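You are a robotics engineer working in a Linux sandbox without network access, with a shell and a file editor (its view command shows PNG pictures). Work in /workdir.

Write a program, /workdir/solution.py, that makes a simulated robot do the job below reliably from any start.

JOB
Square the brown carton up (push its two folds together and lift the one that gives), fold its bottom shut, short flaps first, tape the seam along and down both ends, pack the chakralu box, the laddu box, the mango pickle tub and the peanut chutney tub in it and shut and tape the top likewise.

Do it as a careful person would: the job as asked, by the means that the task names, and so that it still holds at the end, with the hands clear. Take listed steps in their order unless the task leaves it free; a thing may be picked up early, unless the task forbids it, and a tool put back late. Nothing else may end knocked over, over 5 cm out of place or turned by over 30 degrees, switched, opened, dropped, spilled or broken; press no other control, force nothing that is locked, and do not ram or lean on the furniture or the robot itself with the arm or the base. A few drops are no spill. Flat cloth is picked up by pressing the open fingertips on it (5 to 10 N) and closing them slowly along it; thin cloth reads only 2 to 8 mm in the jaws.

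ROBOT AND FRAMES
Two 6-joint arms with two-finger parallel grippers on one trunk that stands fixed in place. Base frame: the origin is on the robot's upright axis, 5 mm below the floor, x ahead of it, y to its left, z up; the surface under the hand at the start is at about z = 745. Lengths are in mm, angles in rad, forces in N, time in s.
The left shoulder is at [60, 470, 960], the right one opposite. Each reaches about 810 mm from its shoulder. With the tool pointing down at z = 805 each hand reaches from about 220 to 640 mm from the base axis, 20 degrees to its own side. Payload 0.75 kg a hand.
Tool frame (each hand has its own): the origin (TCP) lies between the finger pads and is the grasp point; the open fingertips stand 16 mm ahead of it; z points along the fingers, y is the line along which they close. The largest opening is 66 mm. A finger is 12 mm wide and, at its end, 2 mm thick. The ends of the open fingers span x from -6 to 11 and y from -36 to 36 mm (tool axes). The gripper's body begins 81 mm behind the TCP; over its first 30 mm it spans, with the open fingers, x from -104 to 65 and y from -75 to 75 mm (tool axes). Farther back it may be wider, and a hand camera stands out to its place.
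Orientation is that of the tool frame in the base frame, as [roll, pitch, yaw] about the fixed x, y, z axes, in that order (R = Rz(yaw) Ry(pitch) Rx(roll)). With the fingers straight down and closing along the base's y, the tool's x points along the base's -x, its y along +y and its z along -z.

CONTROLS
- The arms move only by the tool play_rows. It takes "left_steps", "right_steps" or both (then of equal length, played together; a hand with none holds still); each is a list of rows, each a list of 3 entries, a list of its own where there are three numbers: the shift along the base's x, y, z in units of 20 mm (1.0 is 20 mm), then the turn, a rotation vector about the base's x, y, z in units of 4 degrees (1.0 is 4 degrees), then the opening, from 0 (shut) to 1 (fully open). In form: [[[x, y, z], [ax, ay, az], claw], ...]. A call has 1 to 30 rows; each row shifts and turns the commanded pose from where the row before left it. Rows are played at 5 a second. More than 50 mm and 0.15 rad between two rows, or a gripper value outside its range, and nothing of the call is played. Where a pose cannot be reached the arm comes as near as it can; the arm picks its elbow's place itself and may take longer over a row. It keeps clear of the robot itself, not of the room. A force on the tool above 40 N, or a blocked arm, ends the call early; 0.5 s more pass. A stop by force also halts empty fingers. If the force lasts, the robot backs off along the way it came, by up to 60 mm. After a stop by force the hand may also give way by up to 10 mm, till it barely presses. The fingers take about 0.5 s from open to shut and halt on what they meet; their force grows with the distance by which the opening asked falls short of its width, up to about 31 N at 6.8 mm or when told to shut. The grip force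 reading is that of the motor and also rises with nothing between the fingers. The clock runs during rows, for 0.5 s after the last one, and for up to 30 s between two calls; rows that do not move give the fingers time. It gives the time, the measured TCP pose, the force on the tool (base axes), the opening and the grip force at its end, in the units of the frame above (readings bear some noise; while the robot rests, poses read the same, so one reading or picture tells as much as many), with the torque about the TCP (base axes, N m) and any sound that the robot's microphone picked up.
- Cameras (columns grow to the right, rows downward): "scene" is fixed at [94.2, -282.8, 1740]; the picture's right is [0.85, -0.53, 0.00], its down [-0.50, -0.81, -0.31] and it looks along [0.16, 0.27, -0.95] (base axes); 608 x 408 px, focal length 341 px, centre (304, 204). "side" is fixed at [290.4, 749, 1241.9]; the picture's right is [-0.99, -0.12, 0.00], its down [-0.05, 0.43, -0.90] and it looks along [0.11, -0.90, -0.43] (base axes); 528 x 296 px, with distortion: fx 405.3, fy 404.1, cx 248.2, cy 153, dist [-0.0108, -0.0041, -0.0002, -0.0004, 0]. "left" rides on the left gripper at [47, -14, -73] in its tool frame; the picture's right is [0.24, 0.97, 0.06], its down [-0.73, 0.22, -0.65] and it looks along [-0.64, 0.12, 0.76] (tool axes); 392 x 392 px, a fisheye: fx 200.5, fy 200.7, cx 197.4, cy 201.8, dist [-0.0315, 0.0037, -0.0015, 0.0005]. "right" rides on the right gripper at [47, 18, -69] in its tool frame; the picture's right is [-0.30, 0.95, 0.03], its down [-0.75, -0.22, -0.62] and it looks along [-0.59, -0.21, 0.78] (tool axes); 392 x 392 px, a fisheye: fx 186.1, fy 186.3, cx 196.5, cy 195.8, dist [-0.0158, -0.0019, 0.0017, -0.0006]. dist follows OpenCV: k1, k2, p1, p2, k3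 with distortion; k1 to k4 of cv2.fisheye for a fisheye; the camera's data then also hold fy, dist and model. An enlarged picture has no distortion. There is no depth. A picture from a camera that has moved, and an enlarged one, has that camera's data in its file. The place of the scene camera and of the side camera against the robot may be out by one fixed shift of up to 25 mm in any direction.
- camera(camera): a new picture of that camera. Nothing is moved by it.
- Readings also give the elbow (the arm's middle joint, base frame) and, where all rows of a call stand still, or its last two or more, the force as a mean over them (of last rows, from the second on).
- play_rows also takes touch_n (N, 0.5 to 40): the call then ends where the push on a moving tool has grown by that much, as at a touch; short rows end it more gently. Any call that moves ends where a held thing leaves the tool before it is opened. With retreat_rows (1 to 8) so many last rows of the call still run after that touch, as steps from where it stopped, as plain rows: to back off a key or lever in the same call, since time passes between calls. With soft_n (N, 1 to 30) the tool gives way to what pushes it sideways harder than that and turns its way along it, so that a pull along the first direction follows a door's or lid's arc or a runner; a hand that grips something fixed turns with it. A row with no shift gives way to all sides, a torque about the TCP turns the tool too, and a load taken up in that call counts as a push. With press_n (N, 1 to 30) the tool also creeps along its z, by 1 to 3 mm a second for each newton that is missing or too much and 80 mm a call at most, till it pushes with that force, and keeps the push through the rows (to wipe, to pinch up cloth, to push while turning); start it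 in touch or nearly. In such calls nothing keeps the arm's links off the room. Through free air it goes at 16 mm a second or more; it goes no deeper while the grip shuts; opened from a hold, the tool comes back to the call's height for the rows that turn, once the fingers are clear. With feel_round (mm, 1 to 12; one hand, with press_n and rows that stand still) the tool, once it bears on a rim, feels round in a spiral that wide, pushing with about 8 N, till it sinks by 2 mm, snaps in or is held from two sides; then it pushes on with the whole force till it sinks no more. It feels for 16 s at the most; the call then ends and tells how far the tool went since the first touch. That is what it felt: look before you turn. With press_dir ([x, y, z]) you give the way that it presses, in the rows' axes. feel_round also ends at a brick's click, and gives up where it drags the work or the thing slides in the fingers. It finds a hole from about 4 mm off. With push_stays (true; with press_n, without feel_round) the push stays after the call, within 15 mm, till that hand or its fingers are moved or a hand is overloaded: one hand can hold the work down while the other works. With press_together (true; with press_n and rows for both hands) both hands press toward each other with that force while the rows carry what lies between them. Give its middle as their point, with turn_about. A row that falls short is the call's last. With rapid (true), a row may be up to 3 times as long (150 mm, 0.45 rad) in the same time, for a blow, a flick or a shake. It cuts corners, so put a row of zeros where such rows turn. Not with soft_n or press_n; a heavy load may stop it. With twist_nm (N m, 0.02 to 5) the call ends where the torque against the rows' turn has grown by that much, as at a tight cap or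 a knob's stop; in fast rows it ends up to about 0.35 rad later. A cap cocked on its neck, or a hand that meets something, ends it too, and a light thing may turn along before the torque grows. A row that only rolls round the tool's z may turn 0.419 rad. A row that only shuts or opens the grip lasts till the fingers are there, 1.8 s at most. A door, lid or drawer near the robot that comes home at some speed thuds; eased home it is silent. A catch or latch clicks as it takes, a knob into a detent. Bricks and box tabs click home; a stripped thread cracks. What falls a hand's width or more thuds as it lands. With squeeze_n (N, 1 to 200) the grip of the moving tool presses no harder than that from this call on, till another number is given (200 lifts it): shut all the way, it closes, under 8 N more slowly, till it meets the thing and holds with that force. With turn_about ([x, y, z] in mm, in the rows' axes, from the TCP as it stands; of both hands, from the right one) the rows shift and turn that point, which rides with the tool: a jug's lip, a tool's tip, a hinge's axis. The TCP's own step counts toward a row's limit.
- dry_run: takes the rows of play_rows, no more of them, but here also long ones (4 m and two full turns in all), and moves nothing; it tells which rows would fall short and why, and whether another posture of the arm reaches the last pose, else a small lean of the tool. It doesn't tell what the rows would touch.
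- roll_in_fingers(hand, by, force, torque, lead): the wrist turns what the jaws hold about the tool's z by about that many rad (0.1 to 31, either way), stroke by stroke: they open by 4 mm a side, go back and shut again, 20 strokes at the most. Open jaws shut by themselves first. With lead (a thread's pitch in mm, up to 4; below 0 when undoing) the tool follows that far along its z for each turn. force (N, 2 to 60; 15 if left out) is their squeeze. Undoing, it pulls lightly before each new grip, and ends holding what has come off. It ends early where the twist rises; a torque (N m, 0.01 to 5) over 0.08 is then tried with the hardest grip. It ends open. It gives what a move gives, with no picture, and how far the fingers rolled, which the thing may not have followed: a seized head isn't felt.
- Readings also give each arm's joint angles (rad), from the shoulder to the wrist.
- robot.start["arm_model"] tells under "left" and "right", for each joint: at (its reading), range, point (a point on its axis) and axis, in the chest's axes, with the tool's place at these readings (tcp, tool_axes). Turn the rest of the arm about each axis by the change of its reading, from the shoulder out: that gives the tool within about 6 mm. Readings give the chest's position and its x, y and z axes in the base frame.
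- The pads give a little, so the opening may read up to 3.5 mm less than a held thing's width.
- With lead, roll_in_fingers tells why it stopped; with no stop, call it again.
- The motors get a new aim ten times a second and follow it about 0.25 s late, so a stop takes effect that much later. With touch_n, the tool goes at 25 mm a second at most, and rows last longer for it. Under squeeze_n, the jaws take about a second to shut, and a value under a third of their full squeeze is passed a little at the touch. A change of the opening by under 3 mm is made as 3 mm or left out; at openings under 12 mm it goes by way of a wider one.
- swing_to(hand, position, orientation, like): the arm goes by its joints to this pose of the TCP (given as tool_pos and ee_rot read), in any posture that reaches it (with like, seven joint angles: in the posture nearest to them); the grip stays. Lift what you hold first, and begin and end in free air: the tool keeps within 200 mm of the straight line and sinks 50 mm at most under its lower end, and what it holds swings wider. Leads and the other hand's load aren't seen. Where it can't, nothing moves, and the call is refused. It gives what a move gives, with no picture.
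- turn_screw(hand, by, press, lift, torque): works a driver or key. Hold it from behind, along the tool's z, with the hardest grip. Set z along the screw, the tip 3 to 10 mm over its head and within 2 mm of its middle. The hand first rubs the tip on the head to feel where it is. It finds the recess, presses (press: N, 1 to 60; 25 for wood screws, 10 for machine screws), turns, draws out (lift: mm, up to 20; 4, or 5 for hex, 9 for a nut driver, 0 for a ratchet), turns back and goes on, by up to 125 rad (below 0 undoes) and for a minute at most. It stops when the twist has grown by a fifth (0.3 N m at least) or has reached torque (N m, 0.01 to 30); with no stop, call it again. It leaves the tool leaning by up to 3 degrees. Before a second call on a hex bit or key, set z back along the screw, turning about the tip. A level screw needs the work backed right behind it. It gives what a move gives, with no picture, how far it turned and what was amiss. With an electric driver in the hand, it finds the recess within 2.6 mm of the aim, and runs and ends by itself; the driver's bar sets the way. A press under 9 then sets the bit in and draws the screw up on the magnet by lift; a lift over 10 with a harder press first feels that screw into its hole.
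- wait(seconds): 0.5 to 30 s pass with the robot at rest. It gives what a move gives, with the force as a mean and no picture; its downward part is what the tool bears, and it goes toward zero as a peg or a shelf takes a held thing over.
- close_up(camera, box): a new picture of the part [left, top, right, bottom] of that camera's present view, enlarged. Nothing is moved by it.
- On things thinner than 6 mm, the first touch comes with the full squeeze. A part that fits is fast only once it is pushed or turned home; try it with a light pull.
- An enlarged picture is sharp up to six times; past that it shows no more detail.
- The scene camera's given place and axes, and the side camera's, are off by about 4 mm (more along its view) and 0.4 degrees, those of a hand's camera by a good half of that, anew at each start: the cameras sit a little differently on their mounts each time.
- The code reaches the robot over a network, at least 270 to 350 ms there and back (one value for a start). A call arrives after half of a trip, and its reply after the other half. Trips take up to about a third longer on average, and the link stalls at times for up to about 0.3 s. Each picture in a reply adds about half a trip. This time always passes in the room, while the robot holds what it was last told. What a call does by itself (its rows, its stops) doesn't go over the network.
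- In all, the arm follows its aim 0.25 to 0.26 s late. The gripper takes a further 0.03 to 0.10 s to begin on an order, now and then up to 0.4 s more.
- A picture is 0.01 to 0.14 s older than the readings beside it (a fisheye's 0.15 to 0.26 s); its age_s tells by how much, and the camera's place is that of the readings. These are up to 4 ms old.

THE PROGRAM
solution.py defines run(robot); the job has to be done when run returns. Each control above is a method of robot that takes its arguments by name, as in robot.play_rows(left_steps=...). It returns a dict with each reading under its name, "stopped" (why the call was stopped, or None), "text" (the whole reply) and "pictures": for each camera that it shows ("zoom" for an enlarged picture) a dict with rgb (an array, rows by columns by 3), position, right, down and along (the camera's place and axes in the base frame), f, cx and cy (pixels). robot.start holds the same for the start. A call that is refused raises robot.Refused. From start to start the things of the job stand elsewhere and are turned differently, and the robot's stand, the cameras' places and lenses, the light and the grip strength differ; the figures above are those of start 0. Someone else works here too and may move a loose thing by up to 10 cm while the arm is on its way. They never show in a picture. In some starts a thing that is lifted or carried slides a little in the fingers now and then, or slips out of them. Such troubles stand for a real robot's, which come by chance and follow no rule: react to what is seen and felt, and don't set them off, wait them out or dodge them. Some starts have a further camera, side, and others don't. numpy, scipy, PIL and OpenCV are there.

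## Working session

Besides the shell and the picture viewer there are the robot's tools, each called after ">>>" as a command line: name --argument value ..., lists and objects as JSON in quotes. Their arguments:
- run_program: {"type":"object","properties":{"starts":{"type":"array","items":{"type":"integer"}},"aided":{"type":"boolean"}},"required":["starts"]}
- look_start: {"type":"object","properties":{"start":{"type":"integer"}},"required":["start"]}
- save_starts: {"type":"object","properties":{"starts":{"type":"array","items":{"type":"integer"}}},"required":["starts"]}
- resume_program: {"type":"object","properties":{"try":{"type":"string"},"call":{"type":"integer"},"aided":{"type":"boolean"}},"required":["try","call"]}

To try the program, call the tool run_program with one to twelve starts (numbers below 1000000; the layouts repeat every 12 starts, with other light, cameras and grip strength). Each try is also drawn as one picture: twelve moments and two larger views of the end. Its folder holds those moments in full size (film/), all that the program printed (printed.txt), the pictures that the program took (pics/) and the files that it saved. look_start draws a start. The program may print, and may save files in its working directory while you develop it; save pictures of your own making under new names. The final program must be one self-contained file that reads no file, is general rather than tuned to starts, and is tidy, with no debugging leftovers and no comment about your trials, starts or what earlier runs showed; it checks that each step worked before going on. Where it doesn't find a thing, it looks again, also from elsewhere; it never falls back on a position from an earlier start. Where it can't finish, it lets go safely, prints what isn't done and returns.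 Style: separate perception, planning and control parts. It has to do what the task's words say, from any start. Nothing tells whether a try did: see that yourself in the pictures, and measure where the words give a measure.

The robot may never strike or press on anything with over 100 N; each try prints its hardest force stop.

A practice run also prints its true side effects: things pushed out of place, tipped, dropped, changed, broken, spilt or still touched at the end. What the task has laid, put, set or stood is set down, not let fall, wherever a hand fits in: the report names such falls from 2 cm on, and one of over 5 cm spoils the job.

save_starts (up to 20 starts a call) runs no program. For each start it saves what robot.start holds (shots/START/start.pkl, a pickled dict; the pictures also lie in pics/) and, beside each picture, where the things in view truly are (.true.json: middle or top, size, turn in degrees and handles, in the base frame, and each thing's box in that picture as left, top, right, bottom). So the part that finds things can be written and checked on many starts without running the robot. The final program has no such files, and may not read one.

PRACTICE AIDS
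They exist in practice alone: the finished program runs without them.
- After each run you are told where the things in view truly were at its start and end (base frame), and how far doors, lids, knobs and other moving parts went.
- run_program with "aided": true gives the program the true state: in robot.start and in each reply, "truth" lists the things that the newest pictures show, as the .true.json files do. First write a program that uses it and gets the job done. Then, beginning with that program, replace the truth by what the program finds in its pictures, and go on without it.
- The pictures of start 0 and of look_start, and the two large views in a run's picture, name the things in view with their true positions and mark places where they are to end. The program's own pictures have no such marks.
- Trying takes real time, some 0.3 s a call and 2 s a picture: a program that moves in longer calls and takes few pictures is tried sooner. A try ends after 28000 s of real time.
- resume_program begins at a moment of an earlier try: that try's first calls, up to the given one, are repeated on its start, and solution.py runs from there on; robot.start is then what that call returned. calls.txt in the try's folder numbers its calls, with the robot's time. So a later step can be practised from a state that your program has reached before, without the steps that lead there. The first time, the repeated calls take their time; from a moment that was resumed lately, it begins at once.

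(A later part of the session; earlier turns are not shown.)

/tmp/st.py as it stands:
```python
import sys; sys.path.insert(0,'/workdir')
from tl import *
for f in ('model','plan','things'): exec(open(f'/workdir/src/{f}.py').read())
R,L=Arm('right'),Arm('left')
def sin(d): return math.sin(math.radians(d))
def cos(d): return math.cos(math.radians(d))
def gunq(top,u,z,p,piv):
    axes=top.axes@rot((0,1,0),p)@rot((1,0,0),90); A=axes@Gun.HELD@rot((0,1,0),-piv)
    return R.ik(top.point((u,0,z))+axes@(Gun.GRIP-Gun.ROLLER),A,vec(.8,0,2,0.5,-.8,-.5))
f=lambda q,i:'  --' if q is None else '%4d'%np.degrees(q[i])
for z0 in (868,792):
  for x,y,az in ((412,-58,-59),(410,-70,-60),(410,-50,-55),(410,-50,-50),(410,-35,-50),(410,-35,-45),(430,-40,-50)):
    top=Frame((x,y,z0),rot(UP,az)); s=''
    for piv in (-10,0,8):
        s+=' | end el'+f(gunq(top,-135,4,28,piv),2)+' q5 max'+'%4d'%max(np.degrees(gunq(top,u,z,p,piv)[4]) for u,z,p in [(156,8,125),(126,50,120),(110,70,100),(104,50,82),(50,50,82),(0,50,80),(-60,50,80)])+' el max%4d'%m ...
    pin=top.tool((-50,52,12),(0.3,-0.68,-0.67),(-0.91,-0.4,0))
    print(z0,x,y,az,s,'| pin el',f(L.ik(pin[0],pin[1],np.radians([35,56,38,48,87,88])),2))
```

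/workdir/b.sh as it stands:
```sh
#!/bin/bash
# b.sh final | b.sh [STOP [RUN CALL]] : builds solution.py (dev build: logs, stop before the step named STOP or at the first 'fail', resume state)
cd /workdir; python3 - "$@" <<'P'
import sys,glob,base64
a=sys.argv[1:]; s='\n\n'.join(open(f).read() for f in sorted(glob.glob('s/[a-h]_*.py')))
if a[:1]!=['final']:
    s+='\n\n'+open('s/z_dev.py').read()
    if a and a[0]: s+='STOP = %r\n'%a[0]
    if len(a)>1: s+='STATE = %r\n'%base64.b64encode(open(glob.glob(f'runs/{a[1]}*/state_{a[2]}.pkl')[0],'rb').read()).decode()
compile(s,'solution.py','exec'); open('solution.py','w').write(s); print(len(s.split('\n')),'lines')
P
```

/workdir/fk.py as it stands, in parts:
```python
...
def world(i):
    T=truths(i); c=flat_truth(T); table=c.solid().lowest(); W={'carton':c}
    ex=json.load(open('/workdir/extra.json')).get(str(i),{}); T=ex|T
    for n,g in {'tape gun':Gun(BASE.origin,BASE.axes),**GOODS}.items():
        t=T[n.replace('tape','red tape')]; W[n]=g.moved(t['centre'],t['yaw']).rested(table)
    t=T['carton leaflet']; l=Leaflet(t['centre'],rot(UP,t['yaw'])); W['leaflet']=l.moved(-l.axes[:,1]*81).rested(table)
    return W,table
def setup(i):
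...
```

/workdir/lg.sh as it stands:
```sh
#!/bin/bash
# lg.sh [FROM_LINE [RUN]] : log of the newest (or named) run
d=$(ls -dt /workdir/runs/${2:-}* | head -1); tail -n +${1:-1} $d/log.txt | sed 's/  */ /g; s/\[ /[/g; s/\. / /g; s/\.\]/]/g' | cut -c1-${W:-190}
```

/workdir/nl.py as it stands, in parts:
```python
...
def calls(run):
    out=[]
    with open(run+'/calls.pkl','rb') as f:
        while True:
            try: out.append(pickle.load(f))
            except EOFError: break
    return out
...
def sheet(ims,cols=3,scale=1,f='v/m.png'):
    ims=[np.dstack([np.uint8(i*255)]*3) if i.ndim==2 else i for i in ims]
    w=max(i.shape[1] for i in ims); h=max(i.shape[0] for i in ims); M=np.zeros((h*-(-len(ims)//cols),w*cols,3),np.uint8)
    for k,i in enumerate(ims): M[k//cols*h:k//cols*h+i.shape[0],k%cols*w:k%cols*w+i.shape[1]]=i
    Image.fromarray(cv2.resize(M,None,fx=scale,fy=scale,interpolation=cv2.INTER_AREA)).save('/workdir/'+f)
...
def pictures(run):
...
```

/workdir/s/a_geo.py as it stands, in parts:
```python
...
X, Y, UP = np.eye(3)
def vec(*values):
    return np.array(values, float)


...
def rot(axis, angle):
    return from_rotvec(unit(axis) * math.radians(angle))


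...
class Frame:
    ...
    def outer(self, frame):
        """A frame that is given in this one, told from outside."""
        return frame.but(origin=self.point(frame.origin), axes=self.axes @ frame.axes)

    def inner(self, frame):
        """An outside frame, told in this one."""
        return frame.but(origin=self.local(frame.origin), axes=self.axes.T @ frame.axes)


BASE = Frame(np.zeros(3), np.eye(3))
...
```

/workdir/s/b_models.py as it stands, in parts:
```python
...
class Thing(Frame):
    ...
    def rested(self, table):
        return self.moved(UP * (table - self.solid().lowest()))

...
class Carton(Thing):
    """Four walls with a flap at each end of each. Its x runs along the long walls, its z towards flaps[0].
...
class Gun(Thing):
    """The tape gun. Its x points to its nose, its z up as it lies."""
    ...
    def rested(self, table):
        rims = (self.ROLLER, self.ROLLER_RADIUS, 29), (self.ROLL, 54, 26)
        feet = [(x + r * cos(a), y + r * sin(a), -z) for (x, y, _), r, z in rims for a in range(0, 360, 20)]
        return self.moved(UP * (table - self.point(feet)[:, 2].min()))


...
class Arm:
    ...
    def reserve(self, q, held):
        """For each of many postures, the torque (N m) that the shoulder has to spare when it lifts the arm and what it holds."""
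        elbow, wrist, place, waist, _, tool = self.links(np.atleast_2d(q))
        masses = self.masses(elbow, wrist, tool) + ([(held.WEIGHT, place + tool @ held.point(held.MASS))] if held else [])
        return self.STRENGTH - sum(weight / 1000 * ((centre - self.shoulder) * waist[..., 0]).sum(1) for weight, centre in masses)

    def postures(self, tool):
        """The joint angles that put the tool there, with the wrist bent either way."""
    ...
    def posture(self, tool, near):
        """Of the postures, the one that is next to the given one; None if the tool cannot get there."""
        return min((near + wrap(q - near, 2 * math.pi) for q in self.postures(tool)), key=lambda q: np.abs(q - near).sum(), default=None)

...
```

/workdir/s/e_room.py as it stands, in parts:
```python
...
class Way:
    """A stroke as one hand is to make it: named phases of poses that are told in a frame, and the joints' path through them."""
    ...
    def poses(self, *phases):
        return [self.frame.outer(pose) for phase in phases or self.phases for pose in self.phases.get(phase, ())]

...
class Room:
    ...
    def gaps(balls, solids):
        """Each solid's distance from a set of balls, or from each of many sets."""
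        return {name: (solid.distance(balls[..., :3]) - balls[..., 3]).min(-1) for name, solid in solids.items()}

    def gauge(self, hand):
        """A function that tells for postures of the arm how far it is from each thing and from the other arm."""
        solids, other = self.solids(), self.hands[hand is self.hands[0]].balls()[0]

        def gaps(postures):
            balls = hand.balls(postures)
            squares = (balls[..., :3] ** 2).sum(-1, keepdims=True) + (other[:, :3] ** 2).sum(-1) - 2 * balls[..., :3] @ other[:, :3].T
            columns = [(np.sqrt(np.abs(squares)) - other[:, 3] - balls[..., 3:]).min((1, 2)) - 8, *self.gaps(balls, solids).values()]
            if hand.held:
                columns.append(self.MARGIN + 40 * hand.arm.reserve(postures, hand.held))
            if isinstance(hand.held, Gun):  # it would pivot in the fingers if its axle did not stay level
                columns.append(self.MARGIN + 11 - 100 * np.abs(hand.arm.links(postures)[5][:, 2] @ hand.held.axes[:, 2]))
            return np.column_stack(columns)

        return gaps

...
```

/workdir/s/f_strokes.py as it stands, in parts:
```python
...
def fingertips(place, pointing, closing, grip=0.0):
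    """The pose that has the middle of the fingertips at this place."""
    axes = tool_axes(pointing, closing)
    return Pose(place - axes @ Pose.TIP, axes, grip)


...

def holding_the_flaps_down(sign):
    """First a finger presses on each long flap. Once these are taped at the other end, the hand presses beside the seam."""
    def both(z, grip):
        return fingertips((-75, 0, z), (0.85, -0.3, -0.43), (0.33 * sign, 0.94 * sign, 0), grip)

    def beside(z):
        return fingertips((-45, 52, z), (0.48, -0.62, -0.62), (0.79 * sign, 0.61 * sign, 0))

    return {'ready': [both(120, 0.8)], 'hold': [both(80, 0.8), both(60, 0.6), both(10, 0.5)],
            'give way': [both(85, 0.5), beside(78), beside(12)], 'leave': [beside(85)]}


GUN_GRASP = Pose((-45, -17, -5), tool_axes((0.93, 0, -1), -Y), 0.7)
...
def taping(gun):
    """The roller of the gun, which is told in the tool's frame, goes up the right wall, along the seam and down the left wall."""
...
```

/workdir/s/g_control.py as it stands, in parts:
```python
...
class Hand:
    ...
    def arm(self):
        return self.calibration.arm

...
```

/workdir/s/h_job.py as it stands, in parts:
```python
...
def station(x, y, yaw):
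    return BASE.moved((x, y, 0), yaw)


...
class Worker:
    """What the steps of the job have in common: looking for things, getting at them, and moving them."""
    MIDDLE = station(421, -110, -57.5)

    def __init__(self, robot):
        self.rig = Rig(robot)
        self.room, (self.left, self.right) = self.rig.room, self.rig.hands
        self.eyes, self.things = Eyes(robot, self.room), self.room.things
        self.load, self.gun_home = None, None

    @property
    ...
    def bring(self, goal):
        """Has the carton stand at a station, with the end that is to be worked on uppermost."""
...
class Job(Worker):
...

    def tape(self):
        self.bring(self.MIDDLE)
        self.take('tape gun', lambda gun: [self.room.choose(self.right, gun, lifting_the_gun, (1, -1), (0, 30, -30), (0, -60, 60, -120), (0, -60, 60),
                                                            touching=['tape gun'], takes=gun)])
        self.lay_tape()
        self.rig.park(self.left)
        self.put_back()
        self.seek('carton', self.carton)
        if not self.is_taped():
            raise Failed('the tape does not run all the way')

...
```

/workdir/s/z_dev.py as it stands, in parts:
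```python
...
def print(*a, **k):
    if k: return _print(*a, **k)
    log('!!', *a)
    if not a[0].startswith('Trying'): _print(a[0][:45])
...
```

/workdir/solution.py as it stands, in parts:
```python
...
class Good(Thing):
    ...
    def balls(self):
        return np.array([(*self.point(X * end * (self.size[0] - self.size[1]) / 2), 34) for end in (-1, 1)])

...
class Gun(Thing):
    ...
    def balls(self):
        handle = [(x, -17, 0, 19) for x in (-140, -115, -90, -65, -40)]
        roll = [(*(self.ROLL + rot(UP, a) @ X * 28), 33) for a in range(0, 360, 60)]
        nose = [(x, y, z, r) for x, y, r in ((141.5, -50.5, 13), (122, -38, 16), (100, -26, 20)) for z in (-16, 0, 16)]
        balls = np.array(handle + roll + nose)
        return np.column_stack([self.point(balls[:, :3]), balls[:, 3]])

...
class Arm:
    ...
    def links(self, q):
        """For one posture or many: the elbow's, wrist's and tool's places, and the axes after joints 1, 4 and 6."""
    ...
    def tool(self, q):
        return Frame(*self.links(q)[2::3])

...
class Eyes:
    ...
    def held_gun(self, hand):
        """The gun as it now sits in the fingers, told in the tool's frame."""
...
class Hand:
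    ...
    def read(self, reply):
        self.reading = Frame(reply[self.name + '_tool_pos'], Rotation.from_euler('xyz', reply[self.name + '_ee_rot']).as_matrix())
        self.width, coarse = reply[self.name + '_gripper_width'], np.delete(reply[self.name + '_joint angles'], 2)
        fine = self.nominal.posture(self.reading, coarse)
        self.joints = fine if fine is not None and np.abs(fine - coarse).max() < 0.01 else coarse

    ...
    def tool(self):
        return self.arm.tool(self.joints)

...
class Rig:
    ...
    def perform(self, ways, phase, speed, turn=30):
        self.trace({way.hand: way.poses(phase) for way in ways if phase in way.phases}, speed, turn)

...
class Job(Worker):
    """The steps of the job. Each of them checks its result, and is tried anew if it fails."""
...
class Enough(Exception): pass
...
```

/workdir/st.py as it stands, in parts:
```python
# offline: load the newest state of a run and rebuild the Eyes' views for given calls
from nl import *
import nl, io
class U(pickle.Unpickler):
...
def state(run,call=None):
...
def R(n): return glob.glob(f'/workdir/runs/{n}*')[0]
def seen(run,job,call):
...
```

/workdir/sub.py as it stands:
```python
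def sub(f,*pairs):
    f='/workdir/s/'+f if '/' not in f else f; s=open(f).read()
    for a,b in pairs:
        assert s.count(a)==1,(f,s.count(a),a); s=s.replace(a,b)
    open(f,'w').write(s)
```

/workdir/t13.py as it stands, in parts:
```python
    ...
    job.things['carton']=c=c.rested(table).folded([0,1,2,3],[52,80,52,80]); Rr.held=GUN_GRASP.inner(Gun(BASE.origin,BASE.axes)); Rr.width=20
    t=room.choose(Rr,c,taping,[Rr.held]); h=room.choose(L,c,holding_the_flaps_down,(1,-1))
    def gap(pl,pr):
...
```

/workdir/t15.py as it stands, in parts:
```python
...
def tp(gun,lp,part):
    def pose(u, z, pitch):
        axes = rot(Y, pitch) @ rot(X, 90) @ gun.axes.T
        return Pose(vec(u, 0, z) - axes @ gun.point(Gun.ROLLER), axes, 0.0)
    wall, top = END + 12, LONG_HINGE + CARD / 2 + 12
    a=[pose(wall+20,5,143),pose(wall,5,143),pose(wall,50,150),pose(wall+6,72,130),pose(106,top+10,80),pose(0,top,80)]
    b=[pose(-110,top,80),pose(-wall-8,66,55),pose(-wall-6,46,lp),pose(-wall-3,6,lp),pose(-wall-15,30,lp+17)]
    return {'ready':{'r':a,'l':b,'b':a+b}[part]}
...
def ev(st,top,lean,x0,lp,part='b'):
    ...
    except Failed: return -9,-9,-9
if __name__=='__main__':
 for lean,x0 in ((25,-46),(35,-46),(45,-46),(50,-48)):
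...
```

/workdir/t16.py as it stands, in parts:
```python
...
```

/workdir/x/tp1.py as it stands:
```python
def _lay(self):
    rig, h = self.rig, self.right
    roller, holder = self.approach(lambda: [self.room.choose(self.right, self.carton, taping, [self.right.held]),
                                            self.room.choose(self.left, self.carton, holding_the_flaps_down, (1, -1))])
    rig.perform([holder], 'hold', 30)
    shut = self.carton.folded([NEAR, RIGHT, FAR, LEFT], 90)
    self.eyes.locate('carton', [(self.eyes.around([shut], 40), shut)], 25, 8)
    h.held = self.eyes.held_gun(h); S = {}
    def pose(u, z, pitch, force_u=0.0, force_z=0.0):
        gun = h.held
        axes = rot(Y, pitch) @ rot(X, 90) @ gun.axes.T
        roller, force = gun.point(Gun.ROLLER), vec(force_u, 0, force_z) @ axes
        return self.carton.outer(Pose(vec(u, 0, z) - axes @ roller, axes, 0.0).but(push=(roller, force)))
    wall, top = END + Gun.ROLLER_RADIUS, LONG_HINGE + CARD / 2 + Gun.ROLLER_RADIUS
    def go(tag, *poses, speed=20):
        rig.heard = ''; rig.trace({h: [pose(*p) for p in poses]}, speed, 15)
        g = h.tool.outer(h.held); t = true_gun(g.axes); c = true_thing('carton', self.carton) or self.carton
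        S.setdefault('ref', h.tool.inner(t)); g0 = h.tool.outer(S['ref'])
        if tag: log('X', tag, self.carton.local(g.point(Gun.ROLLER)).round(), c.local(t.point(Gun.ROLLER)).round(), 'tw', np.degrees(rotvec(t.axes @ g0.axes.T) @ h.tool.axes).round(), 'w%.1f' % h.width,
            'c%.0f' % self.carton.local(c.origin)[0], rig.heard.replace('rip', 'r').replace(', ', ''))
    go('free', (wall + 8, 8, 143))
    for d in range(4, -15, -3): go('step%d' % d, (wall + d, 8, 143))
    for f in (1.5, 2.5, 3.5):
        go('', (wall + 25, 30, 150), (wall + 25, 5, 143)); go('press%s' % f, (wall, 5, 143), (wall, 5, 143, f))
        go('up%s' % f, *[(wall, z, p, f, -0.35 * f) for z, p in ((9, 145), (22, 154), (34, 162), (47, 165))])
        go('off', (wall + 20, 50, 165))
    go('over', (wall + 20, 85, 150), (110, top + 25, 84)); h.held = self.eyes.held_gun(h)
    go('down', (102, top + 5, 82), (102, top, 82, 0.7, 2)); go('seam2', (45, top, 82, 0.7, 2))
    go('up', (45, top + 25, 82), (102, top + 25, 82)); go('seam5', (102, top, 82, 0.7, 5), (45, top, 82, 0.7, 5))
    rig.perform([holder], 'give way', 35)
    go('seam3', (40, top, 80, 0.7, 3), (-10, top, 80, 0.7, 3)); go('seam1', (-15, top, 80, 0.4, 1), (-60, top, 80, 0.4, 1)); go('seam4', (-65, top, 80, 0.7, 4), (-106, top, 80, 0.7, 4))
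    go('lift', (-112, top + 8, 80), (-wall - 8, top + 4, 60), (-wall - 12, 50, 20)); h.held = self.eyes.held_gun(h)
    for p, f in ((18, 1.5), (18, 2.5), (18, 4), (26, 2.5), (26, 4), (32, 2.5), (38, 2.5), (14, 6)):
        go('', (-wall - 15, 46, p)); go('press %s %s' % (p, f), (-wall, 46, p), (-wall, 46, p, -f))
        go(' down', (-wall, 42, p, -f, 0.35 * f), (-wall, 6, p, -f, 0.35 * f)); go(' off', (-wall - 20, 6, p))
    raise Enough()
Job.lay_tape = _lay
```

```bash
cd /workdir && cat > t18.py <<'E'
from t10 import *
r,job=setup(8); W,table=world(8); room=job.room; room.table=table; job.things['leaflet']=world(3)[0]['leaflet']; L,Rr=job.left,job.right
for top in (0,1):
    c=station(*eval(sys.argv[1])).outer(Carton((0,0,0),np.eye(3),90)); c.flaps=np.array([[52,80,52,80],[90.*top]*4]); job.things['carton']=c=c.rested(table)
    Rr.held=GUN_GRASP.inner(Gun(BASE.origin,BASE.axes)); Rr.width=20
    for w in (Way(Rr,c,taping(Rr.held)),Way(L,c,holding_the_flaps_down(1))):
        q=max(w.hand.arm.postures(w.poses()[0]),key=w.hand.arm.margin)
        for name in w.phases:
            for p in w.poses(name): q=w.hand.arm.posture(p,q)
            print(top,name,np.degrees(q).round().astype(int).tolist(),'res %.1f'%w.hand.arm.reserve(q,w.hand.held)[0],end='; ')
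        print()
E
python3 t18.py 412,-145,-51
```

```text
0 ready [-11, 43, 69, 68, 78, -47] res 0.7; 0 right end [-11, 44, 70, 75, 83, -41] res 0.8; 0 first half [39, -4, 97, -8, 40, 0] res 4.3; 0 second half [66, 4, 88, -34, 51, 35] res 3.6; 0 left end [91, 45, 61, -72, 86, 35] res 0.5; 0 cut [81, 20, 66, -51, 75, 34] res 2.2; 
0 ready [57, 24, 93, 94, 12, -100] res 3.0; 0 hold [57, 36, 97, 144, 20, -152] res 2.6; 0 give way [44, 51, 57, 56, 55, -87] res 1.2; 0 leave [44, 47, 52, 51, 61, -77] res 1.3; 
1 ready [-11, 50, 71, 70, 75, -56] res 0.5; 1 right end [-11, 52, 71, 76, 81, -49] res 0.6; 1 first half [39, -1, 109, -12, 26, 5] res 4.2; 1 second half [66, 6, 100, -42, 40, 47] res 3.5; 1 left end [91, 52, 63, -73, 83, 44] res 0.4; 1 cut [81, 21, 79, -55, 66, 46] res 2.1; 
1 ready [57, 32, 96, -45, -17, 38] res 2.7; 1 hold [57, 46, 95, -26, -28, 18] res 2.3; 1 give way [44, 59, 58, -119, -51, 85] res 1.0; 1 leave [44, 51, 57, -124, -55, 93] res 1.2; 
```

```bash
cd /workdir && python3 - <<'E'
from sub import sub
sub('f_strokes.py',("def holding_the_flaps_down(sign):","def holding_the_flaps_down(sign, sway):"),
("        return fingertips((-75, 0, z), (0.85, -0.3, -0.43), (0.33 * sign, 0.94 * sign, 0), grip)","        return fingertips((-75, 0, z), rot(UP, sway) @ vec(0.9, 0, -0.43), rot(UP, sway) @ Y * sign, grip)"))
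sub('h_job.py',("holding_the_flaps_down, (1, -1))","holding_the_flaps_down, (1, -1), (-28, -35))"),
("    MIDDLE = station(421, -110, -57.5)","    MIDDLE, TAPING = station(421, -110, -57.5), station(412, -145, -51)"),
("""    def tape(self):
        self.bring(self.MIDDLE)""","""    def tape(self):
        self.bring(self.TAPING)"""))
E
sed -i 's/holding_the_flaps_down,(1,-1))/holding_the_flaps_down,(1,-1),(-28,-35))/' t10.py t13.py; sed -i 's/holding_the_flaps_down(1)/holding_the_flaps_down(1,-28)/' t18.py;  sed -i 's/holding_the_flaps_down, (1, -1))/holding_the_flaps_down, (1, -1), (-28, -35))/' x/tp1.py; python3 t13.py "[(412,-145,-51)]"; (python3 fk.py 0 1 2 3 4 5 > /tmp/a.txt 2>&1) & python3 fk.py 6 7 8 9 10 11 > /tmp/b.txt 2>&1; wait; cat /tmp/a.txt /tmp/b.txt | cut -c1-210
```

```text
0 hold [137, 117, 97] give [99, 81] beside [57, 33, 19, 20, 21, 25, 26, 22, 26, 26, 26, 26, 26, 27, 24, 18] {}
1 hold [137, 117, 97] give [99, 81] beside [57, 33, 19, 20, 21, 25, 26, 22, 26, 26, 26, 26, 26, 27, 24, 18] {}
== layout 0
   shifted peanut chutney tub [ 361. -332.] [ 406. -410.] 0 for square the carton up
   shifted laddu box [318. 220.] [348. 272.] 0 for turn the carton over
   shifted laddu box [348. 272.] [438. 272.] 0 for pack the chakralu box
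Trying to tape the top: the left hand has no room or reach for clasping[].
FAILED    calls 503 robot time 1645 cpu 13
== layout 1
   shifted laddu box [387. 285.] [361. 300.] 0 for square the carton up
   tape the bottom ['press', 'carry'] r {'peanut': 4} ease 0.35 l {'peanut': 4} ease 0.35 [ 421. -110.] -57 0 0s
   shifted tape gun [ 700. -401.] [ 700. -401.] 15 for tape the bottom
   shifted laddu box [361. 300.] [361. 330.] 0 for pack the chakralu box
Trying to tape the top: the left hand has no room or reach for clasping[].
FAILED    calls 502 robot time 1638 cpu 12
== layout 2
   shifted chakralu box [386. 256.] [431. 334.] 0 for square the carton up
   shifted tape gun [ 419. -451.] [ 479. -451.] 0 for square the carton up
Trying to tape the top: the left hand has no room or reach for clasping[].
FAILED    calls 486 robot time 1603 cpu 7
== layout 3
   shifted laddu box [ 302. -395.] [ 380. -440.] 0 for square the carton up
   shifted chakralu box [324. 263.] [369. 341.] 0 for pack the chakralu box
   shifted chakralu box [369. 341.] [369. 341.] 15 for pack the chakralu box
   shifted laddu box [ 380. -440.] [ 380. -440.] 15 for pack the laddu box
   pack the peanut chutney tub ['over', 'reach'] l {'carton': 4} ease 0.12 [407.  80.] -86 0 0s
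Trying to tape the top: the left hand has no room or reach for clasping[].
FAILED    calls 544 robot time 1771 cpu 12
== layout 4
   shifted chakralu box [255. 243.] [345. 399.] 0 for square the carton up
   shifted tape gun [ 542. -364.] [ 542. -364.] 15 for tape the bottom
Trying to tape the top: the left hand has no room or reach for clasping[].
FAILED    calls 484 robot time 1614 cpu 12
== layout 5
   shifted chakralu box [428. 282.] [428. 372.] 0 for square the carton up
   tape the bottom ['over', 'reach'] r {'carton': 4} ease 0.35 [ 421. -110.] -58 0 2s
   shifted mango pickle tub [ 372. -268.] [ 372. -388.] 0 for tape the bottom
   shifted tape gun [ 726. -307.] [ 696. -307.] -15 for tape the bottom
   shifted peanut chutney tub [ 465. -295.] [ 465. -385.] 0 for turn the carton over
   shifted chakralu box [428. 372.] [428. 372.] 15 for pack the chakralu box
Trying to tape the top: the left hand has no room or reach for clasping[].
FAILED    calls 531 robot time 1703 cpu 22
== layout 6
   shifted chakralu box [493. 277.] [538. 355.] 0 for square the carton up
   square the carton up ['over', 'reach'] r {'peanut': 4} ease 0.35 [423.  -1.] -113 90 0s
   shifted mango pickle tub [ 349. -254.] [ 349. -464.] 0 for square the carton up
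   shifted tape gun [ 550. -310.] [ 628. -355.] 0 for turn the carton over
   shifted laddu box [307. 266.] [307. 326.] 0 for pack the chakralu box
Trying to tape the top: the left hand has no room or reach for clasping[].
FAILED    calls 520 robot time 1677 cpu 12
== layout 7
   shifted chakralu box [352. 273.] [397. 351.] 0 for square the carton up
   OUT OF REACH right [ 102.3 -318.1 1640.8]
   OUT OF REACH right [  84.  -319.4 1644.2]
   OUT OF REACH right [  65.5 -320.5 1647.1]
   OUT OF REACH right [  46.9 -321.6 1649.5]
   POSTURE right
   OUT OF REACH right [  28.1 -322.6 1651.3]
   OUT OF REACH right [   9.2 -323.6 1652.6]
   OUT OF REACH right [  -9.9 -324.4 1653.4]
   OUT OF REACH right [ -29.  -325.1 1653.5]
   OUT OF REACH right [ -48.1 -325.8 1653.1]
   OUT OF REACH right [ -67.2 -326.4 1652.1]
   OUT OF REACH right [ -86.3 -326.8 1650.5]
   OUT OF REACH right [ -98.7 -327.1 1649.2]
   OUT OF REACH right [-104.4 -327.2 1648.5]
   OUT OF REACH right [ -69.9 -327.2 1652.4]
   OUT OF REACH right [ -51.3 -326.6 1651.4]
   OUT OF REACH right [ -23.6 -325.7 1648.7]
   OUT OF REACH right [   4.1 -324.4 1644.5]
   OUT OF REACH right [  31.4 -322.9 1638.8]
   OUT OF REACH right [  58.1 -321.3 1631.6]
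Trying to tape the top: the left hand has no room or reach for clasping[].
FAILED    calls 493 robot time 1661 cpu 12
== layout 8
   shifted peanut chutney tub [ 447. -258.] [ 372. -388.] 0 for square the carton up
   shifted tape gun [ 678. -332.] [ 678. -332.] 15 for tape the bottom
Trying to tape the top: the left hand has no room or reach for clasping[].
FAILED    calls 477 robot time 1571 cpu 16
== layout 9
   shifted chakralu box [312. 256.] [372. 360.] 0 for square the carton up
Trying to tape the bottom: the right hand has no room or reach for shifting[({'carton': -3}, 0.35)].
FAILED    calls 216 robot time 690 cpu 11
== layout 10
   shifted peanut chutney tub [ 430. -307.] [ 430. -457.] 0 for square the carton up
   shifted chakralu box [413. 253.] [413. 313.] 0 for turn the carton over
Trying to tape the top: the left hand has no room or reach for clasping[].
FAILED    calls 483 robot time 1590 cpu 7
== layout 11
   shifted mango pickle tub [ 531. -264.] [ 609. -309.] 0 for square the carton up
Trying to tape the top: the left hand has no room or reach for clasping[].
FAILED    calls 481 robot time 1588 cpu 8
```

```bash
cd /workdir && python3 - <<'E'
from sub import sub
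sub('e_room.py',("""            columns = [(np.sqrt(np.abs(squares)) - other[:, 3] - balls[..., 3:]).min((1, 2)) - 8, *self.gaps(balls, solids).values()]
""","""            _, wrist, _, waist, _, tool = hand.arm.links(postures)
            columns = [(np.sqrt(np.abs(squares)) - other[:, 3] - balls[..., 3:]).min((1, 2)) - 8, *self.gaps(balls, solids).values(),
                       ((wrist - hand.arm.shoulder) * waist[..., 0]).sum(1) - 60]
"""),("np.abs(hand.arm.links(postures)[5][:, 2] @ hand.held.axes[:, 2])","np.abs(tool[:, 2] @ hand.held.axes[:, 2])"),
("how far it is from each thing and from the other arm.","how far it is from the other arm, from each thing and from its own axis."))
s=open('x/tp1.py').read()
s=s[:s.index("    go('free'")]+'''    go('free', (wall + 8, 8, 143))
    for d in range(1, -18, -3): go('step%d' % d, (wall + d, 8, 143))
    for f in (3, 4.5, 6):
        go('', (wall + 25, 30, 145), (wall + 25, 5, 143)); go('press%s' % f, (wall, 5, 143), (wall, 5, 143, f))
        go('up%s' % f, *[(wall, z, p, f, -0.25 * f) for z, p in ((9, 144), (22, 148), (34, 152), (47, 155))])
        go('off', (wall + 20, 50, 155))
    go('over', (wall + 10, 80, 140), (110, top + 15, 84))
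    go('seam4', (102, top, 82, 0.7, 4), (45, top, 82, 0.7, 4))
    rig.perform([holder], 'give way', 35)
    go('seam4', (40, top, 80, 0.7, 4), (-106, top, 80, 0.7, 4))
    go('lift', (-112, top + 8, 80), (-wall - 8, top + 4, 60), (-wall - 12, 50, 26)); h.held = self.eyes.held_gun(h)
    for p, f in ((26, 3), (26, 4.5), (26, 6), (20, 4.5), (32, 4.5), (26, 8)):
        go('', (-wall - 15, 46, p)); go('press %s %s' % (p, f), (-wall, 46, p), (-wall, 46, p, -f))
        go(' down', (-wall, 42, p, -f, 0.25 * f), (-wall, 6, p, -f, 0.25 * f)); go('', (-wall - 15, 6, p))
    raise Enough()
Job.lay_tape = _lay
'''
open('x/tp1.py','w').write(s)
E
./b.sh fail 088_start47 276 && cat x/tp1.py >> solution.py
```

```text
1948 lines
```

>>> resume_program --try "088_start47" --call 276 --aided true

```text
start 47: the program ran to its end; ended at 958 s after 84 calls; force stops 1, the hardest at 40 N; side effects: parcel back bottom is still touched; parcel gun is still touched; picture: runs/090_start47/film.png
truly, at the start (base frame, mm): chakralu box middle [569.0, 262.0, 762.0], turned -157.0 degrees; brown carton inside top [402.0, 43.0, 820.0], turned -79.0 degrees; laddu box middle [435.0, 315.0, 760.0], turned -155.0 degrees; mango pickle tub middle [531.0, -264.0, 761.0], turned -56.0 degrees; peanut chutney tub middle [350.0, -313.0, 761.0], turned -83.0 degrees; brown carton left wall middle [440.0, 85.0, 750.0], turned to 2.0 degrees (shut 90.0, open 0.0); brown carton left bottom flap middle [356.0, 70.0, 750.0], turned to 0.0 degrees (shut 90.0, open 0.0); brown carton front bottom flap middle [359.0, 35.0, 744.0], turned to 0.0 degrees (shut 90.0, open 0.0); brown carton left top flap middle [523.0, 101.0, 750.0], turned to 0.0 degrees (shut 90.0, open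 0.0); brown carton back bottom flap middle [386.0, -113.0, 753.0], turned to 0.0 degrees (shut 90.0, open 0.0); brown carton front top flap middle [533.0, 67.0, 744.0], turned to 0.0 degrees (shut 90.0, open 0.0); brown carton right bottom flap middle [396.0, -147.0, 746.0], turned to -0.0 degrees (shut 90.0, open 0.0); brown carton back wall middle [474.0, -96.0, 753.0], turned to 178.0 degrees (shut 90.0, open 0.0); brown carton right wall middle [480.0, -131.0, 746.0], turned to 2.0 degrees (shut 90.0, open 0.0); brown carton back top flap middle [561.0, -80.0, 753.0], turned to 0.0 degrees (shut 90.0, open 0.0); carton leaflet middle [776.0, 136.0, 874.0], turned -88.0 degrees
truly, at the end (base frame, mm): brown carton middle [349.0, -194.0, 868.0], turned -51.0 degrees; chakralu box middle [569.0, 262.0, 762.0], turned -157.0 degrees; brown carton inside top [409.0, -146.0, 913.0], turned -51.0 degrees; laddu box middle [435.0, 315.0, 760.0], turned -155.0 degrees; mango pickle tub middle [612.0, -310.0, 761.0], turned -56.0 degrees; peanut chutney tub middle [350.0, -313.0, 761.0], turned -83.0 degrees; brown carton back bottom flap middle [439.0, -122.0, 919.0], turned to 90.3 degrees (shut 90.0, open 0.0); brown carton left bottom flap middle [363.0, -89.0, 915.0], turned to 90.0 degrees (shut 90.0, open 0.0); red tape gun middle [258.0, 59.0, 984.0], turned -51.0 degrees; brown carton back wall middle [469.0, -98.0, 868.0], turned to 90.1 degrees (shut 90.0, open 0.0); brown carton front bottom flap middle [379.0, -171.0, 919.0], turned to 90.2 degrees (shut 90.0, open 0.0); brown carton left wall middle [339.0, -59.0, 868.0], turned to 89.9 degrees (shut 90.0, open 0.0); brown carton right bottom flap middle [455.0, -204.0, 915.0], turned to 90.0 degrees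 (shut 90.0, open 0.0); brown carton back top flap middle [469.0, -99.0, 779.0], turned to 0.5 degrees (shut 90.0, open 0.0); brown carton left top flap middle [339.0, -59.0, 783.0], turned to 0.0 degrees (shut 90.0, open 0.0); brown carton right wall middle [479.0, -234.0, 868.0], turned to 89.9 degrees (shut 90.0, open 0.0)
truly, parts that move: brown carton left wall turns from 90 (shut) to 0 (open) degrees: 2 at the start, 2 to 89.9 on the way, 89.9 at the end; brown carton left bottom flap turns from 90 (shut) to 0 (open) degrees: 0 at the start, 0 to 90.1 on the way, 90 at the end; brown carton front bottom flap turns from 90 (shut) to 0 (open) degrees: 0 at the start, 0 to 90.3 on the way, 90.2 at the end; brown carton left top flap turns from 90 (shut) to 0 (open) degrees: 0 at the start, 0 to 0 on the way, 0 at the end; brown carton back bottom flap turns from 90 (shut) to 0 (open) degrees: 0 at the start, 0 to 90.3 on the way, 90.3 at the end; brown carton front top flap turns from 90 (shut) to 0 (open) degrees: 0 at the start, 0 to 2.5 on the way, 1.2 at the end; brown carton right bottom flap turns from 90 (shut) to 0 (open) degrees: -0 at the start, -0 to 90 on the way, 90 at the end; brown carton back wall turns from 90 (shut) to 0 (open) degrees: 178 at the start, 90.1 to 178 on the way, 90.1 at the end
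```

```bash
cd /workdir && ./lg.sh 0 090 | grep -E " X |held gun|roller err|!!|reach|lift" | sed 's/^#[0-9]* X //; s/-0\b/0/g'
```

```text
#294 at ['over', 'reach', 'lift'] r 0.15
#300 reach r [0.2 0.1 0.3] F9 w46
#304 lift r [-1 0.8 -2.7] F16 w22
#314 held gun [1.8 0.6 1.4 0.3 -2.3 0.9] [[107, 158]]
#314 roller err [1.3 4.8 -1.4]
free [135 2 8] [135 2 13] tw [0 0 0] w21.8 c-2 
step1 [127 3 9] [127 1 13] tw [-1 0 -1] w21.8 c-2 
step-2 [125 2 9] [126 4 11] tw [0 -1 -1] w21.8 c-2 
step-5 [125 2 8] [126 5 9] tw [1 -1 -1] w21.8 c-2 
step-8 [124 2 8] [125 2 10] tw [0 0 -1] w21.8 c-2 r
step-11 [124 2 7] [126 4 6] tw [1 -1 -1] w21.8 c-2 
step-14 [123 2 7] [126 2 5] tw [1 0 -2] w22.1 c-2 
step-17 [122 3 7] [125 2 3] tw [2 0 -2] w22.3 c-2 
press3 [121 -2 6] [125 0 1] tw [3 0 -2] w22.3 c-2 
up3 [122 1 52] [126 3 45] tw [3 -1 -3] w22.3 c-2 
off [146 -1 53] [149 -2 47] tw [2 0 -3] w22.3 c-2 
press4.5 [120 0 10] [125 1 3] tw [2 0 -3] w22.3 c-3 
up4.5 [121 1 55] [126 0 43] tw [3 0 -3] w22.3 c-3 r
off [146 -1 53] [149 -2 45] tw [2 0 -4] w22.3 c-2 
press6 [119 -1 9] [125 0 1] tw [2 0 -4] w22.5 c-3 snapr
up6 [119 0 56] [125 4 38] tw [5 -1 -4] w22.9 c-3 r
off [146 -1 53] [152 1 37] tw [4 -1 -5] w23.1 c-2 
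over [109 3 82] [110 12 83] tw [3 -3 0] w21.8 c-2 
seam4 [42 -2 63] [40 1 65] tw [2 0 1] w21.8 c-2 rrr
seam4 [-115 -2 58] [-118 1 59] tw [0 0 -1] w22.1 c-2 rrrr
lift [-140 2 53] [-143 4 52] tw [0 -1 -1] w21.8 c-2 
#346 held gun [3.2 1.1 0.8 0.5 0.4 2.9] [[96, 152]]
#346 roller err [2.3 4.9 -3.8]
press 26 3 [-122 2 50] [-125 4 52] tw [-1 -1 0] w22.1 c-2 r
down [-123 2 6] [-126 4 9] tw [-1 -1 0] w22.1 c-2 
press 26 4.5 [-122 2 50] [-126 2 50] tw [-2 0 1] w22.1 c-2 
down [-121 1 4] [-126 6 2] tw [-2 -1 1] w22.3 c-2 
press 26 6 [-117 -1 48] [-126 4 39] tw [-4 -2 3] w22.9 c-2 
down [-116 -1 4] [-126 5 -4] tw [-5 -2 2] w22.9 c-2 
#360 !! Trying to tape the bottom: stopped in row 4 (right hand): the force on the tool passed its limit at 40 N (the readings are from after the stop); the commanded pose is now the measure
```

```bash
cd /workdir && python3 t16.py 090 088_start47 276 | sed 's/  */ /g; s/\[ /[/g; s/\. / /g; s/\.\]/]/g' | tail -19;  ./lg.sh 0 090 | grep -E "heard|stopped" | cut -c1-60 | tr '\n' ';'; python3 tq.py 090 355 361 r; cat tq.py
```

```text
press3 [-0.7 0.9 0 -0.8 -0.5 -1.4] F [14 11 -6] Mz -0.42
up3 [-0.3 -1.1 0.9 -0.8 -0.8 -1.7] F [-10 -11 -3] Mz -0.36
off [0.1 -1.1 0.7 -0.4 -0.3 -0.5] F [-14 -11 -3] Mz -0.22
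press4.5 [-0.9 -0 -0.4 -0.9 -0.6 -1.3] F [1 -3 -4] Mz -0.53
up4.5 [-0.5 -1 0.5 -1 -0.8 -1.8] F [-8 -10 -3] Mz -0.46
off [0 -0.9 0.7 -0.3 -0.1 -0.7] F [-12 -10 -3] Mz -0.18
press6 [-1.2 -0.5 -0.5 -1.1 -0.8 -1.6] F [6 1 -3] Mz -0.58
up6 [-0.6 -0.7 0.2 -1.1 -0.6 -2 ] F [-8 -11 -2] Mz -0.49
off [0.2 -0.6 -0.1 -0.5 0.1 -0.4] F [-14 -12 -3] Mz -0.23
over [-0.5 1.8 -0.3 1 0.6 -0.2] F [3 13 0] Mz 0.09
seam4 [-0.6 0.5 -0.4 1 -0.4 -0.6] F [1 7 2] Mz 0.08
seam4 [-0.1 -0.6 -0.3 0.7 -0.2 0.3] F [4 -6 -5] Mz 0.18
lift [-0.1 -0.9 -0.1 1 -0.3 1.2] F [6 -4 -1] Mz 0.23
press 26 3 [0.6 1.8 -1.1 0.9 -0.4 1.1] F [-3 0 -8] Mz 0.37
down [0.5 -0.4 -1.7 0.5 0.2 0.4] F [-3 1 2] Mz 0.28
press 26 4.5 [0.8 1.7 -1.9 1.3 -0.4 1.1] F [-8 2 -5] Mz 0.50
down [0.6 -0.6 -1.2 0.6 -0.1 1.1] F [-5 1 0] Mz 0.42
press 26 6 [1 1.3 -0.7 1.3 -0.4 1.8] F [-2 -2 -7] Mz 0.54
down [0.6 -1 -0.8 0.9 0 1.4] F [-5 0 0] Mz 0.45
#319 play_rows heard: rip;#329 play_rows heard: rip;#332 play_rows heard: snap, rip;#333 play_rows heard: rip;#338 play_rows heard: rip, rip, rip;#341 play_rows heard: rip, rip;#342 play_rows heard: rip, rip;#348 play_rows heard: rip;#360 play_rows stopped in row 4 (right hand): the force on t;#360 !! Trying to tape the bottom: stopped in row 4 (right h;# tq.py RUN A B [hand]: per call: joints, tool, force, rows
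from nl import *
run=glob.glob(f'/workdir/runs/{sys.argv[1]}')[0]; a,b=map(int,sys.argv[2:4]); h={'l':'left','r':'right'}[(sys.argv[4:] or 'r')[0]]
for n,name,kw,r in calls(run):
    if a<=n<=b and h+'_tool_pos' in r:
        rows=kw.get(h+'_steps'); d=np.sum([x[0] for x in rows],0)*20 if rows else ''
        print(n,name[:5],len(rows or []),d,'->',np.round(r[h+'_tool_pos']),'q',np.degrees(np.delete(r[h+'_joint angles'],2)).round(),'F',np.round(r[h+'_ft_force']),'w%.0f'%r[h+'_gripper_width'],(r.get('stopped') or '')[:18],r.get('heard') or '')
        if '-v' in sys.argv and rows: print(np.array([x[0] for x in rows]).T*20)Traceback (most recent call last):
  File "/workdir/tq.py", line 3, in <module>
    run=glob.glob(f'/workdir/runs/{sys.argv[1]}')[0]; a,b=map(int,sys.argv[2:4]); h={'l':'left','r':'right'}[(sys.argv[4:] or 'r')[0]]
        ~~~~~~~~~~~~~~~~~~~~~~~~~~~~~~~~~~~~~~~~~^^^
IndexError: list index out of range
```

```bash
cd /workdir && python3 - <<'E'
from st import *
ims=[]
for s,after in ((36,338),(38,373),(42,366),(46,726),(37,397),(37,464),(39,363),(45,357)):
    run=R('088_start%d'%s); p=next(p for p in pictures(run) if p[0]>after and p[1]=='left'); ims.append(np.array(Image.open(p[2]['file']).convert('RGB'))[110:290,100:300])
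sheet(ims,4,1.8)
E
```

```text
(no output)
```

View /workdir/v/m.png

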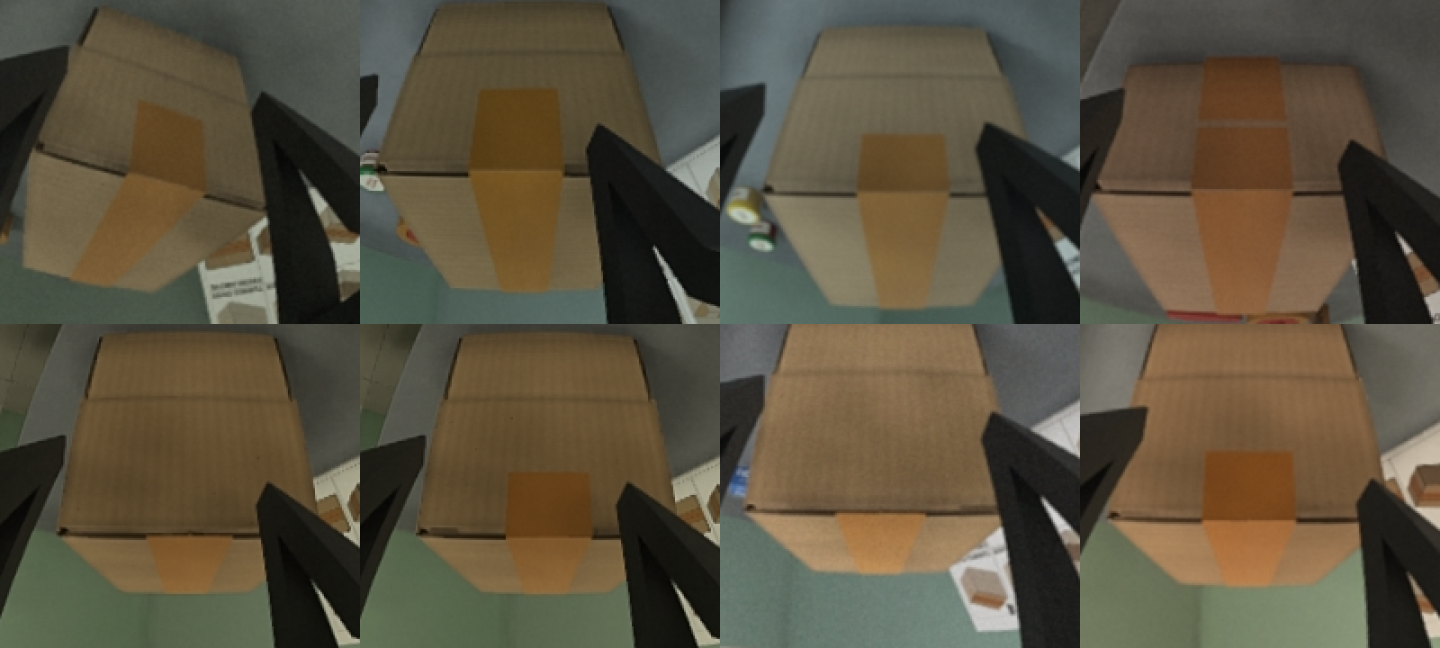

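```bash
cd /workdir
python3 tq.py 090_start47 346 360 r | sed 's/  */ /g; s/\[ /[/g; s/\. / /g; s/\.\]/]/g'; python3 - <<'E'
from st import *
job=state(R('088_start47'),276)[0]; h=job.right; held=GUN_GRASP.inner(Gun(BASE.origin,BASE.axes))
for n,name,kw,r in calls(R('090')):
    if n in (348,349,350,351,358,359,360): h.read(r); print(n,h.arm.reserve(h.joints,held).round(2),end=' ')
    if n==360: print(np.array([x[0] for x in kw['right_steps']]).T*20)
E
```

```text
347 play_ 2 [-0.3 4.5 -4.4] -> [236 92 1034] q [91 55 33 -72 97 16] F [1 -24 -7] w22 
348 play_ 6 [19.2 -20.5 19.4] -> [249 79 1033] q [90 50 43 -73 95 20] F [-1 2 -8] w22 rip
349 play_ 12 [-0.5 6.6 -66.9] -> [250 80 992] q [90 52 47 -72 93 26] F [-1 3 2] w22 
350 play_ 6 [-19.1 15.7 8 ] -> [237 93 994] q [91 56 39 -72 95 23] F [2 -24 -4] w22 
351 play_ 10 [0.4 -6.1 65.5] -> [236 94 1032] q [91 55 33 -72 97 16] F [-0 0 -10] w22 
352 play_ 7 [22.4 -17.5 -9.7] -> [250 79 1034] q [90 50 42 -73 95 19] F [-3 8 -5] w22 
353 play_ 13 [-0.7 6 -65.6] -> [252 78 989] q [90 52 48 -72 93 27] F [-2 5 0] w22 
354 play_ 7 [-22.1 17.7 9.8] -> [237 92 993] q [91 56 39 -72 95 23] F [0 -23 -4] w22 
355 play_ 10 [0.4 -6.1 65.5] -> [237 93 1034] q [91 55 33 -72 96 17] F [0 -2 -10] w22 
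356 play_ 8 [25.6 -18.9 -12.8] -> [252 76 1028] q [90 50 44 -73 95 20] F [-3 0 -7] w23 
357 play_ 13 [-0.8 5.3 -64.2] -> [255 74 989] q [89 51 49 -72 93 27] F [-3 4 0] w23 
358 play_ 8 [-25.2 19.7 11.5] -> [236 93 993] q [91 56 39 -72 95 23] F [2 -23 -4] w23 
359 play_ 7 [-7.3 6.9 24.7] -> [230 102 1018] q [92 63 24 -77 99 10] F [2 -22 -4] w23 
360 play_ 7 [22.4 -20.6 14.7] -> [233 99 987] q [92 62 30 -76 98 14] F [2 -17 -6] w23 stopped in row 4 ( 
348 [0.1] 349 [0.1] 350 [-0.1] 351 [-0.1] 358 [-0.1] 359 [-0.4] 360 [-0.4] [[ 5.4  2.7  2.3  2.3  3.4  3.2  3.2]
 [-6.3 -2.9 -2.8 -2.8 -3.2 -1.4 -1.2]
 [23.4 -0.2 -0.3 -0.3 -1.  -3.  -4. ]]
```

```bash
cd /workdir && python3 - <<'E'
src=open('t15.py').read().replace('wall+20,5,143','wall+14,8,138').replace('wall,5,143','wall,8,138').replace('wall,50,150','wall,50,140').replace('-wall-6,46','-wall-3,43'); exec(src[:src.index("if __name__")])
for lean in (32,36,40):
    res=[]
    for x in range(380,441,10):
      for y in range(-120,-201,-10):
        for yaw in range(-45,-61,-3):
            a=ev(station(x,y,yaw),1,lean,-44,27)
            if a[0]<8: continue
            b=ev(station(x,y,yaw),0,lean,-44,27); res.append((round(min(a[2],b[2]),2),x,y,yaw))
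    res.sort(reverse=True); print(lean,len(res))
    for yaw in range(-45,-61,-3): print('  ',*['%.2f:%d,%d,%d'%s for s in res if s[3]==yaw][:7])
E
```

```text
32 163
   1.30:380,-150,-45 1.30:380,-160,-45 1.30:380,-170,-45 1.28:380,-140,-45 1.11:390,-140,-45 1.11:390,-150,-45 1.11:390,-160,-45
   1.60:380,-180,-48 1.58:380,-190,-48 1.54:380,-170,-48 1.42:390,-170,-48 1.41:390,-180,-48 1.35:380,-160,-48 1.34:390,-160,-48
   1.81:380,-200,-51 1.68:390,-200,-51 1.62:380,-190,-51 1.60:390,-190,-51 1.52:400,-190,-51 1.49:400,-200,-51 1.43:380,-180,-51
   1.51:380,-200,-54 1.49:390,-200,-54 1.47:400,-200,-54 1.44:410,-200,-54 1.41:420,-200,-54 1.30:390,-190,-54 1.28:400,-190,-54
   1.11:420,-200,-57 1.07:430,-200,-57 1.03:440,-200,-57 0.84:440,-190,-57
  
36 268
   1.18:380,-150,-45 1.18:380,-160,-45 1.17:380,-170,-45 1.16:380,-180,-45 1.15:380,-190,-45 1.13:380,-140,-45 1.13:380,-200,-45
   1.48:380,-180,-48 1.46:380,-190,-48 1.44:380,-200,-48 1.40:380,-170,-48 1.30:390,-170,-48 1.28:390,-180,-48 1.27:390,-190,-48
   1.66:380,-200,-51 1.56:390,-200,-51 1.47:380,-190,-51 1.46:390,-190,-51 1.39:400,-190,-51 1.37:400,-200,-51 1.28:380,-180,-51
   1.36:380,-200,-54 1.34:390,-200,-54 1.32:400,-200,-54 1.30:410,-200,-54 1.27:420,-200,-54 1.17:380,-190,-54 1.15:390,-190,-54
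   1.02:400,-200,-57 0.99:410,-200,-57 0.96:420,-200,-57 0.92:430,-200,-57 0.88:440,-200,-57 0.80:410,-190,-57 0.77:420,-190,-57
   0.61:430,-200,-60 0.57:440,-200,-60 0.39:440,-190,-60 0.20:440,-180,-60 0.05:430,-170,-60 0.01:440,-170,-60 -0.13:430,-160,-60
40 322
   1.04:380,-150,-45 1.04:380,-160,-45 1.04:380,-170,-45 1.03:380,-180,-45 1.01:380,-190,-45 1.00:380,-200,-45 0.98:380,-140,-45
   1.35:380,-180,-48 1.33:380,-190,-48 1.31:380,-200,-48 1.24:380,-170,-48 1.16:390,-170,-48 1.15:390,-180,-48 1.13:390,-190,-48
   1.51:380,-200,-51 1.43:390,-200,-51 1.32:380,-190,-51 1.31:390,-190,-51 1.26:400,-190,-51 1.24:400,-200,-51 1.13:380,-180,-51
   1.21:380,-200,-54 1.19:390,-200,-54 1.17:400,-200,-54 1.15:410,-200,-54 1.12:420,-200,-54 1.02:380,-190,-54 1.00:390,-190,-54
   0.91:380,-200,-57 0.89:390,-200,-57 0.87:400,-200,-57 0.84:410,-200,-57 0.81:420,-200,-57 0.77:430,-200,-57 0.73:440,-200,-57
   0.62:380,-200,-60 0.60:390,-200,-60 0.57:400,-200,-60 0.54:410,-200,-60 0.50:420,-200,-60 0.46:430,-200,-60 0.43:380,-190,-60
```

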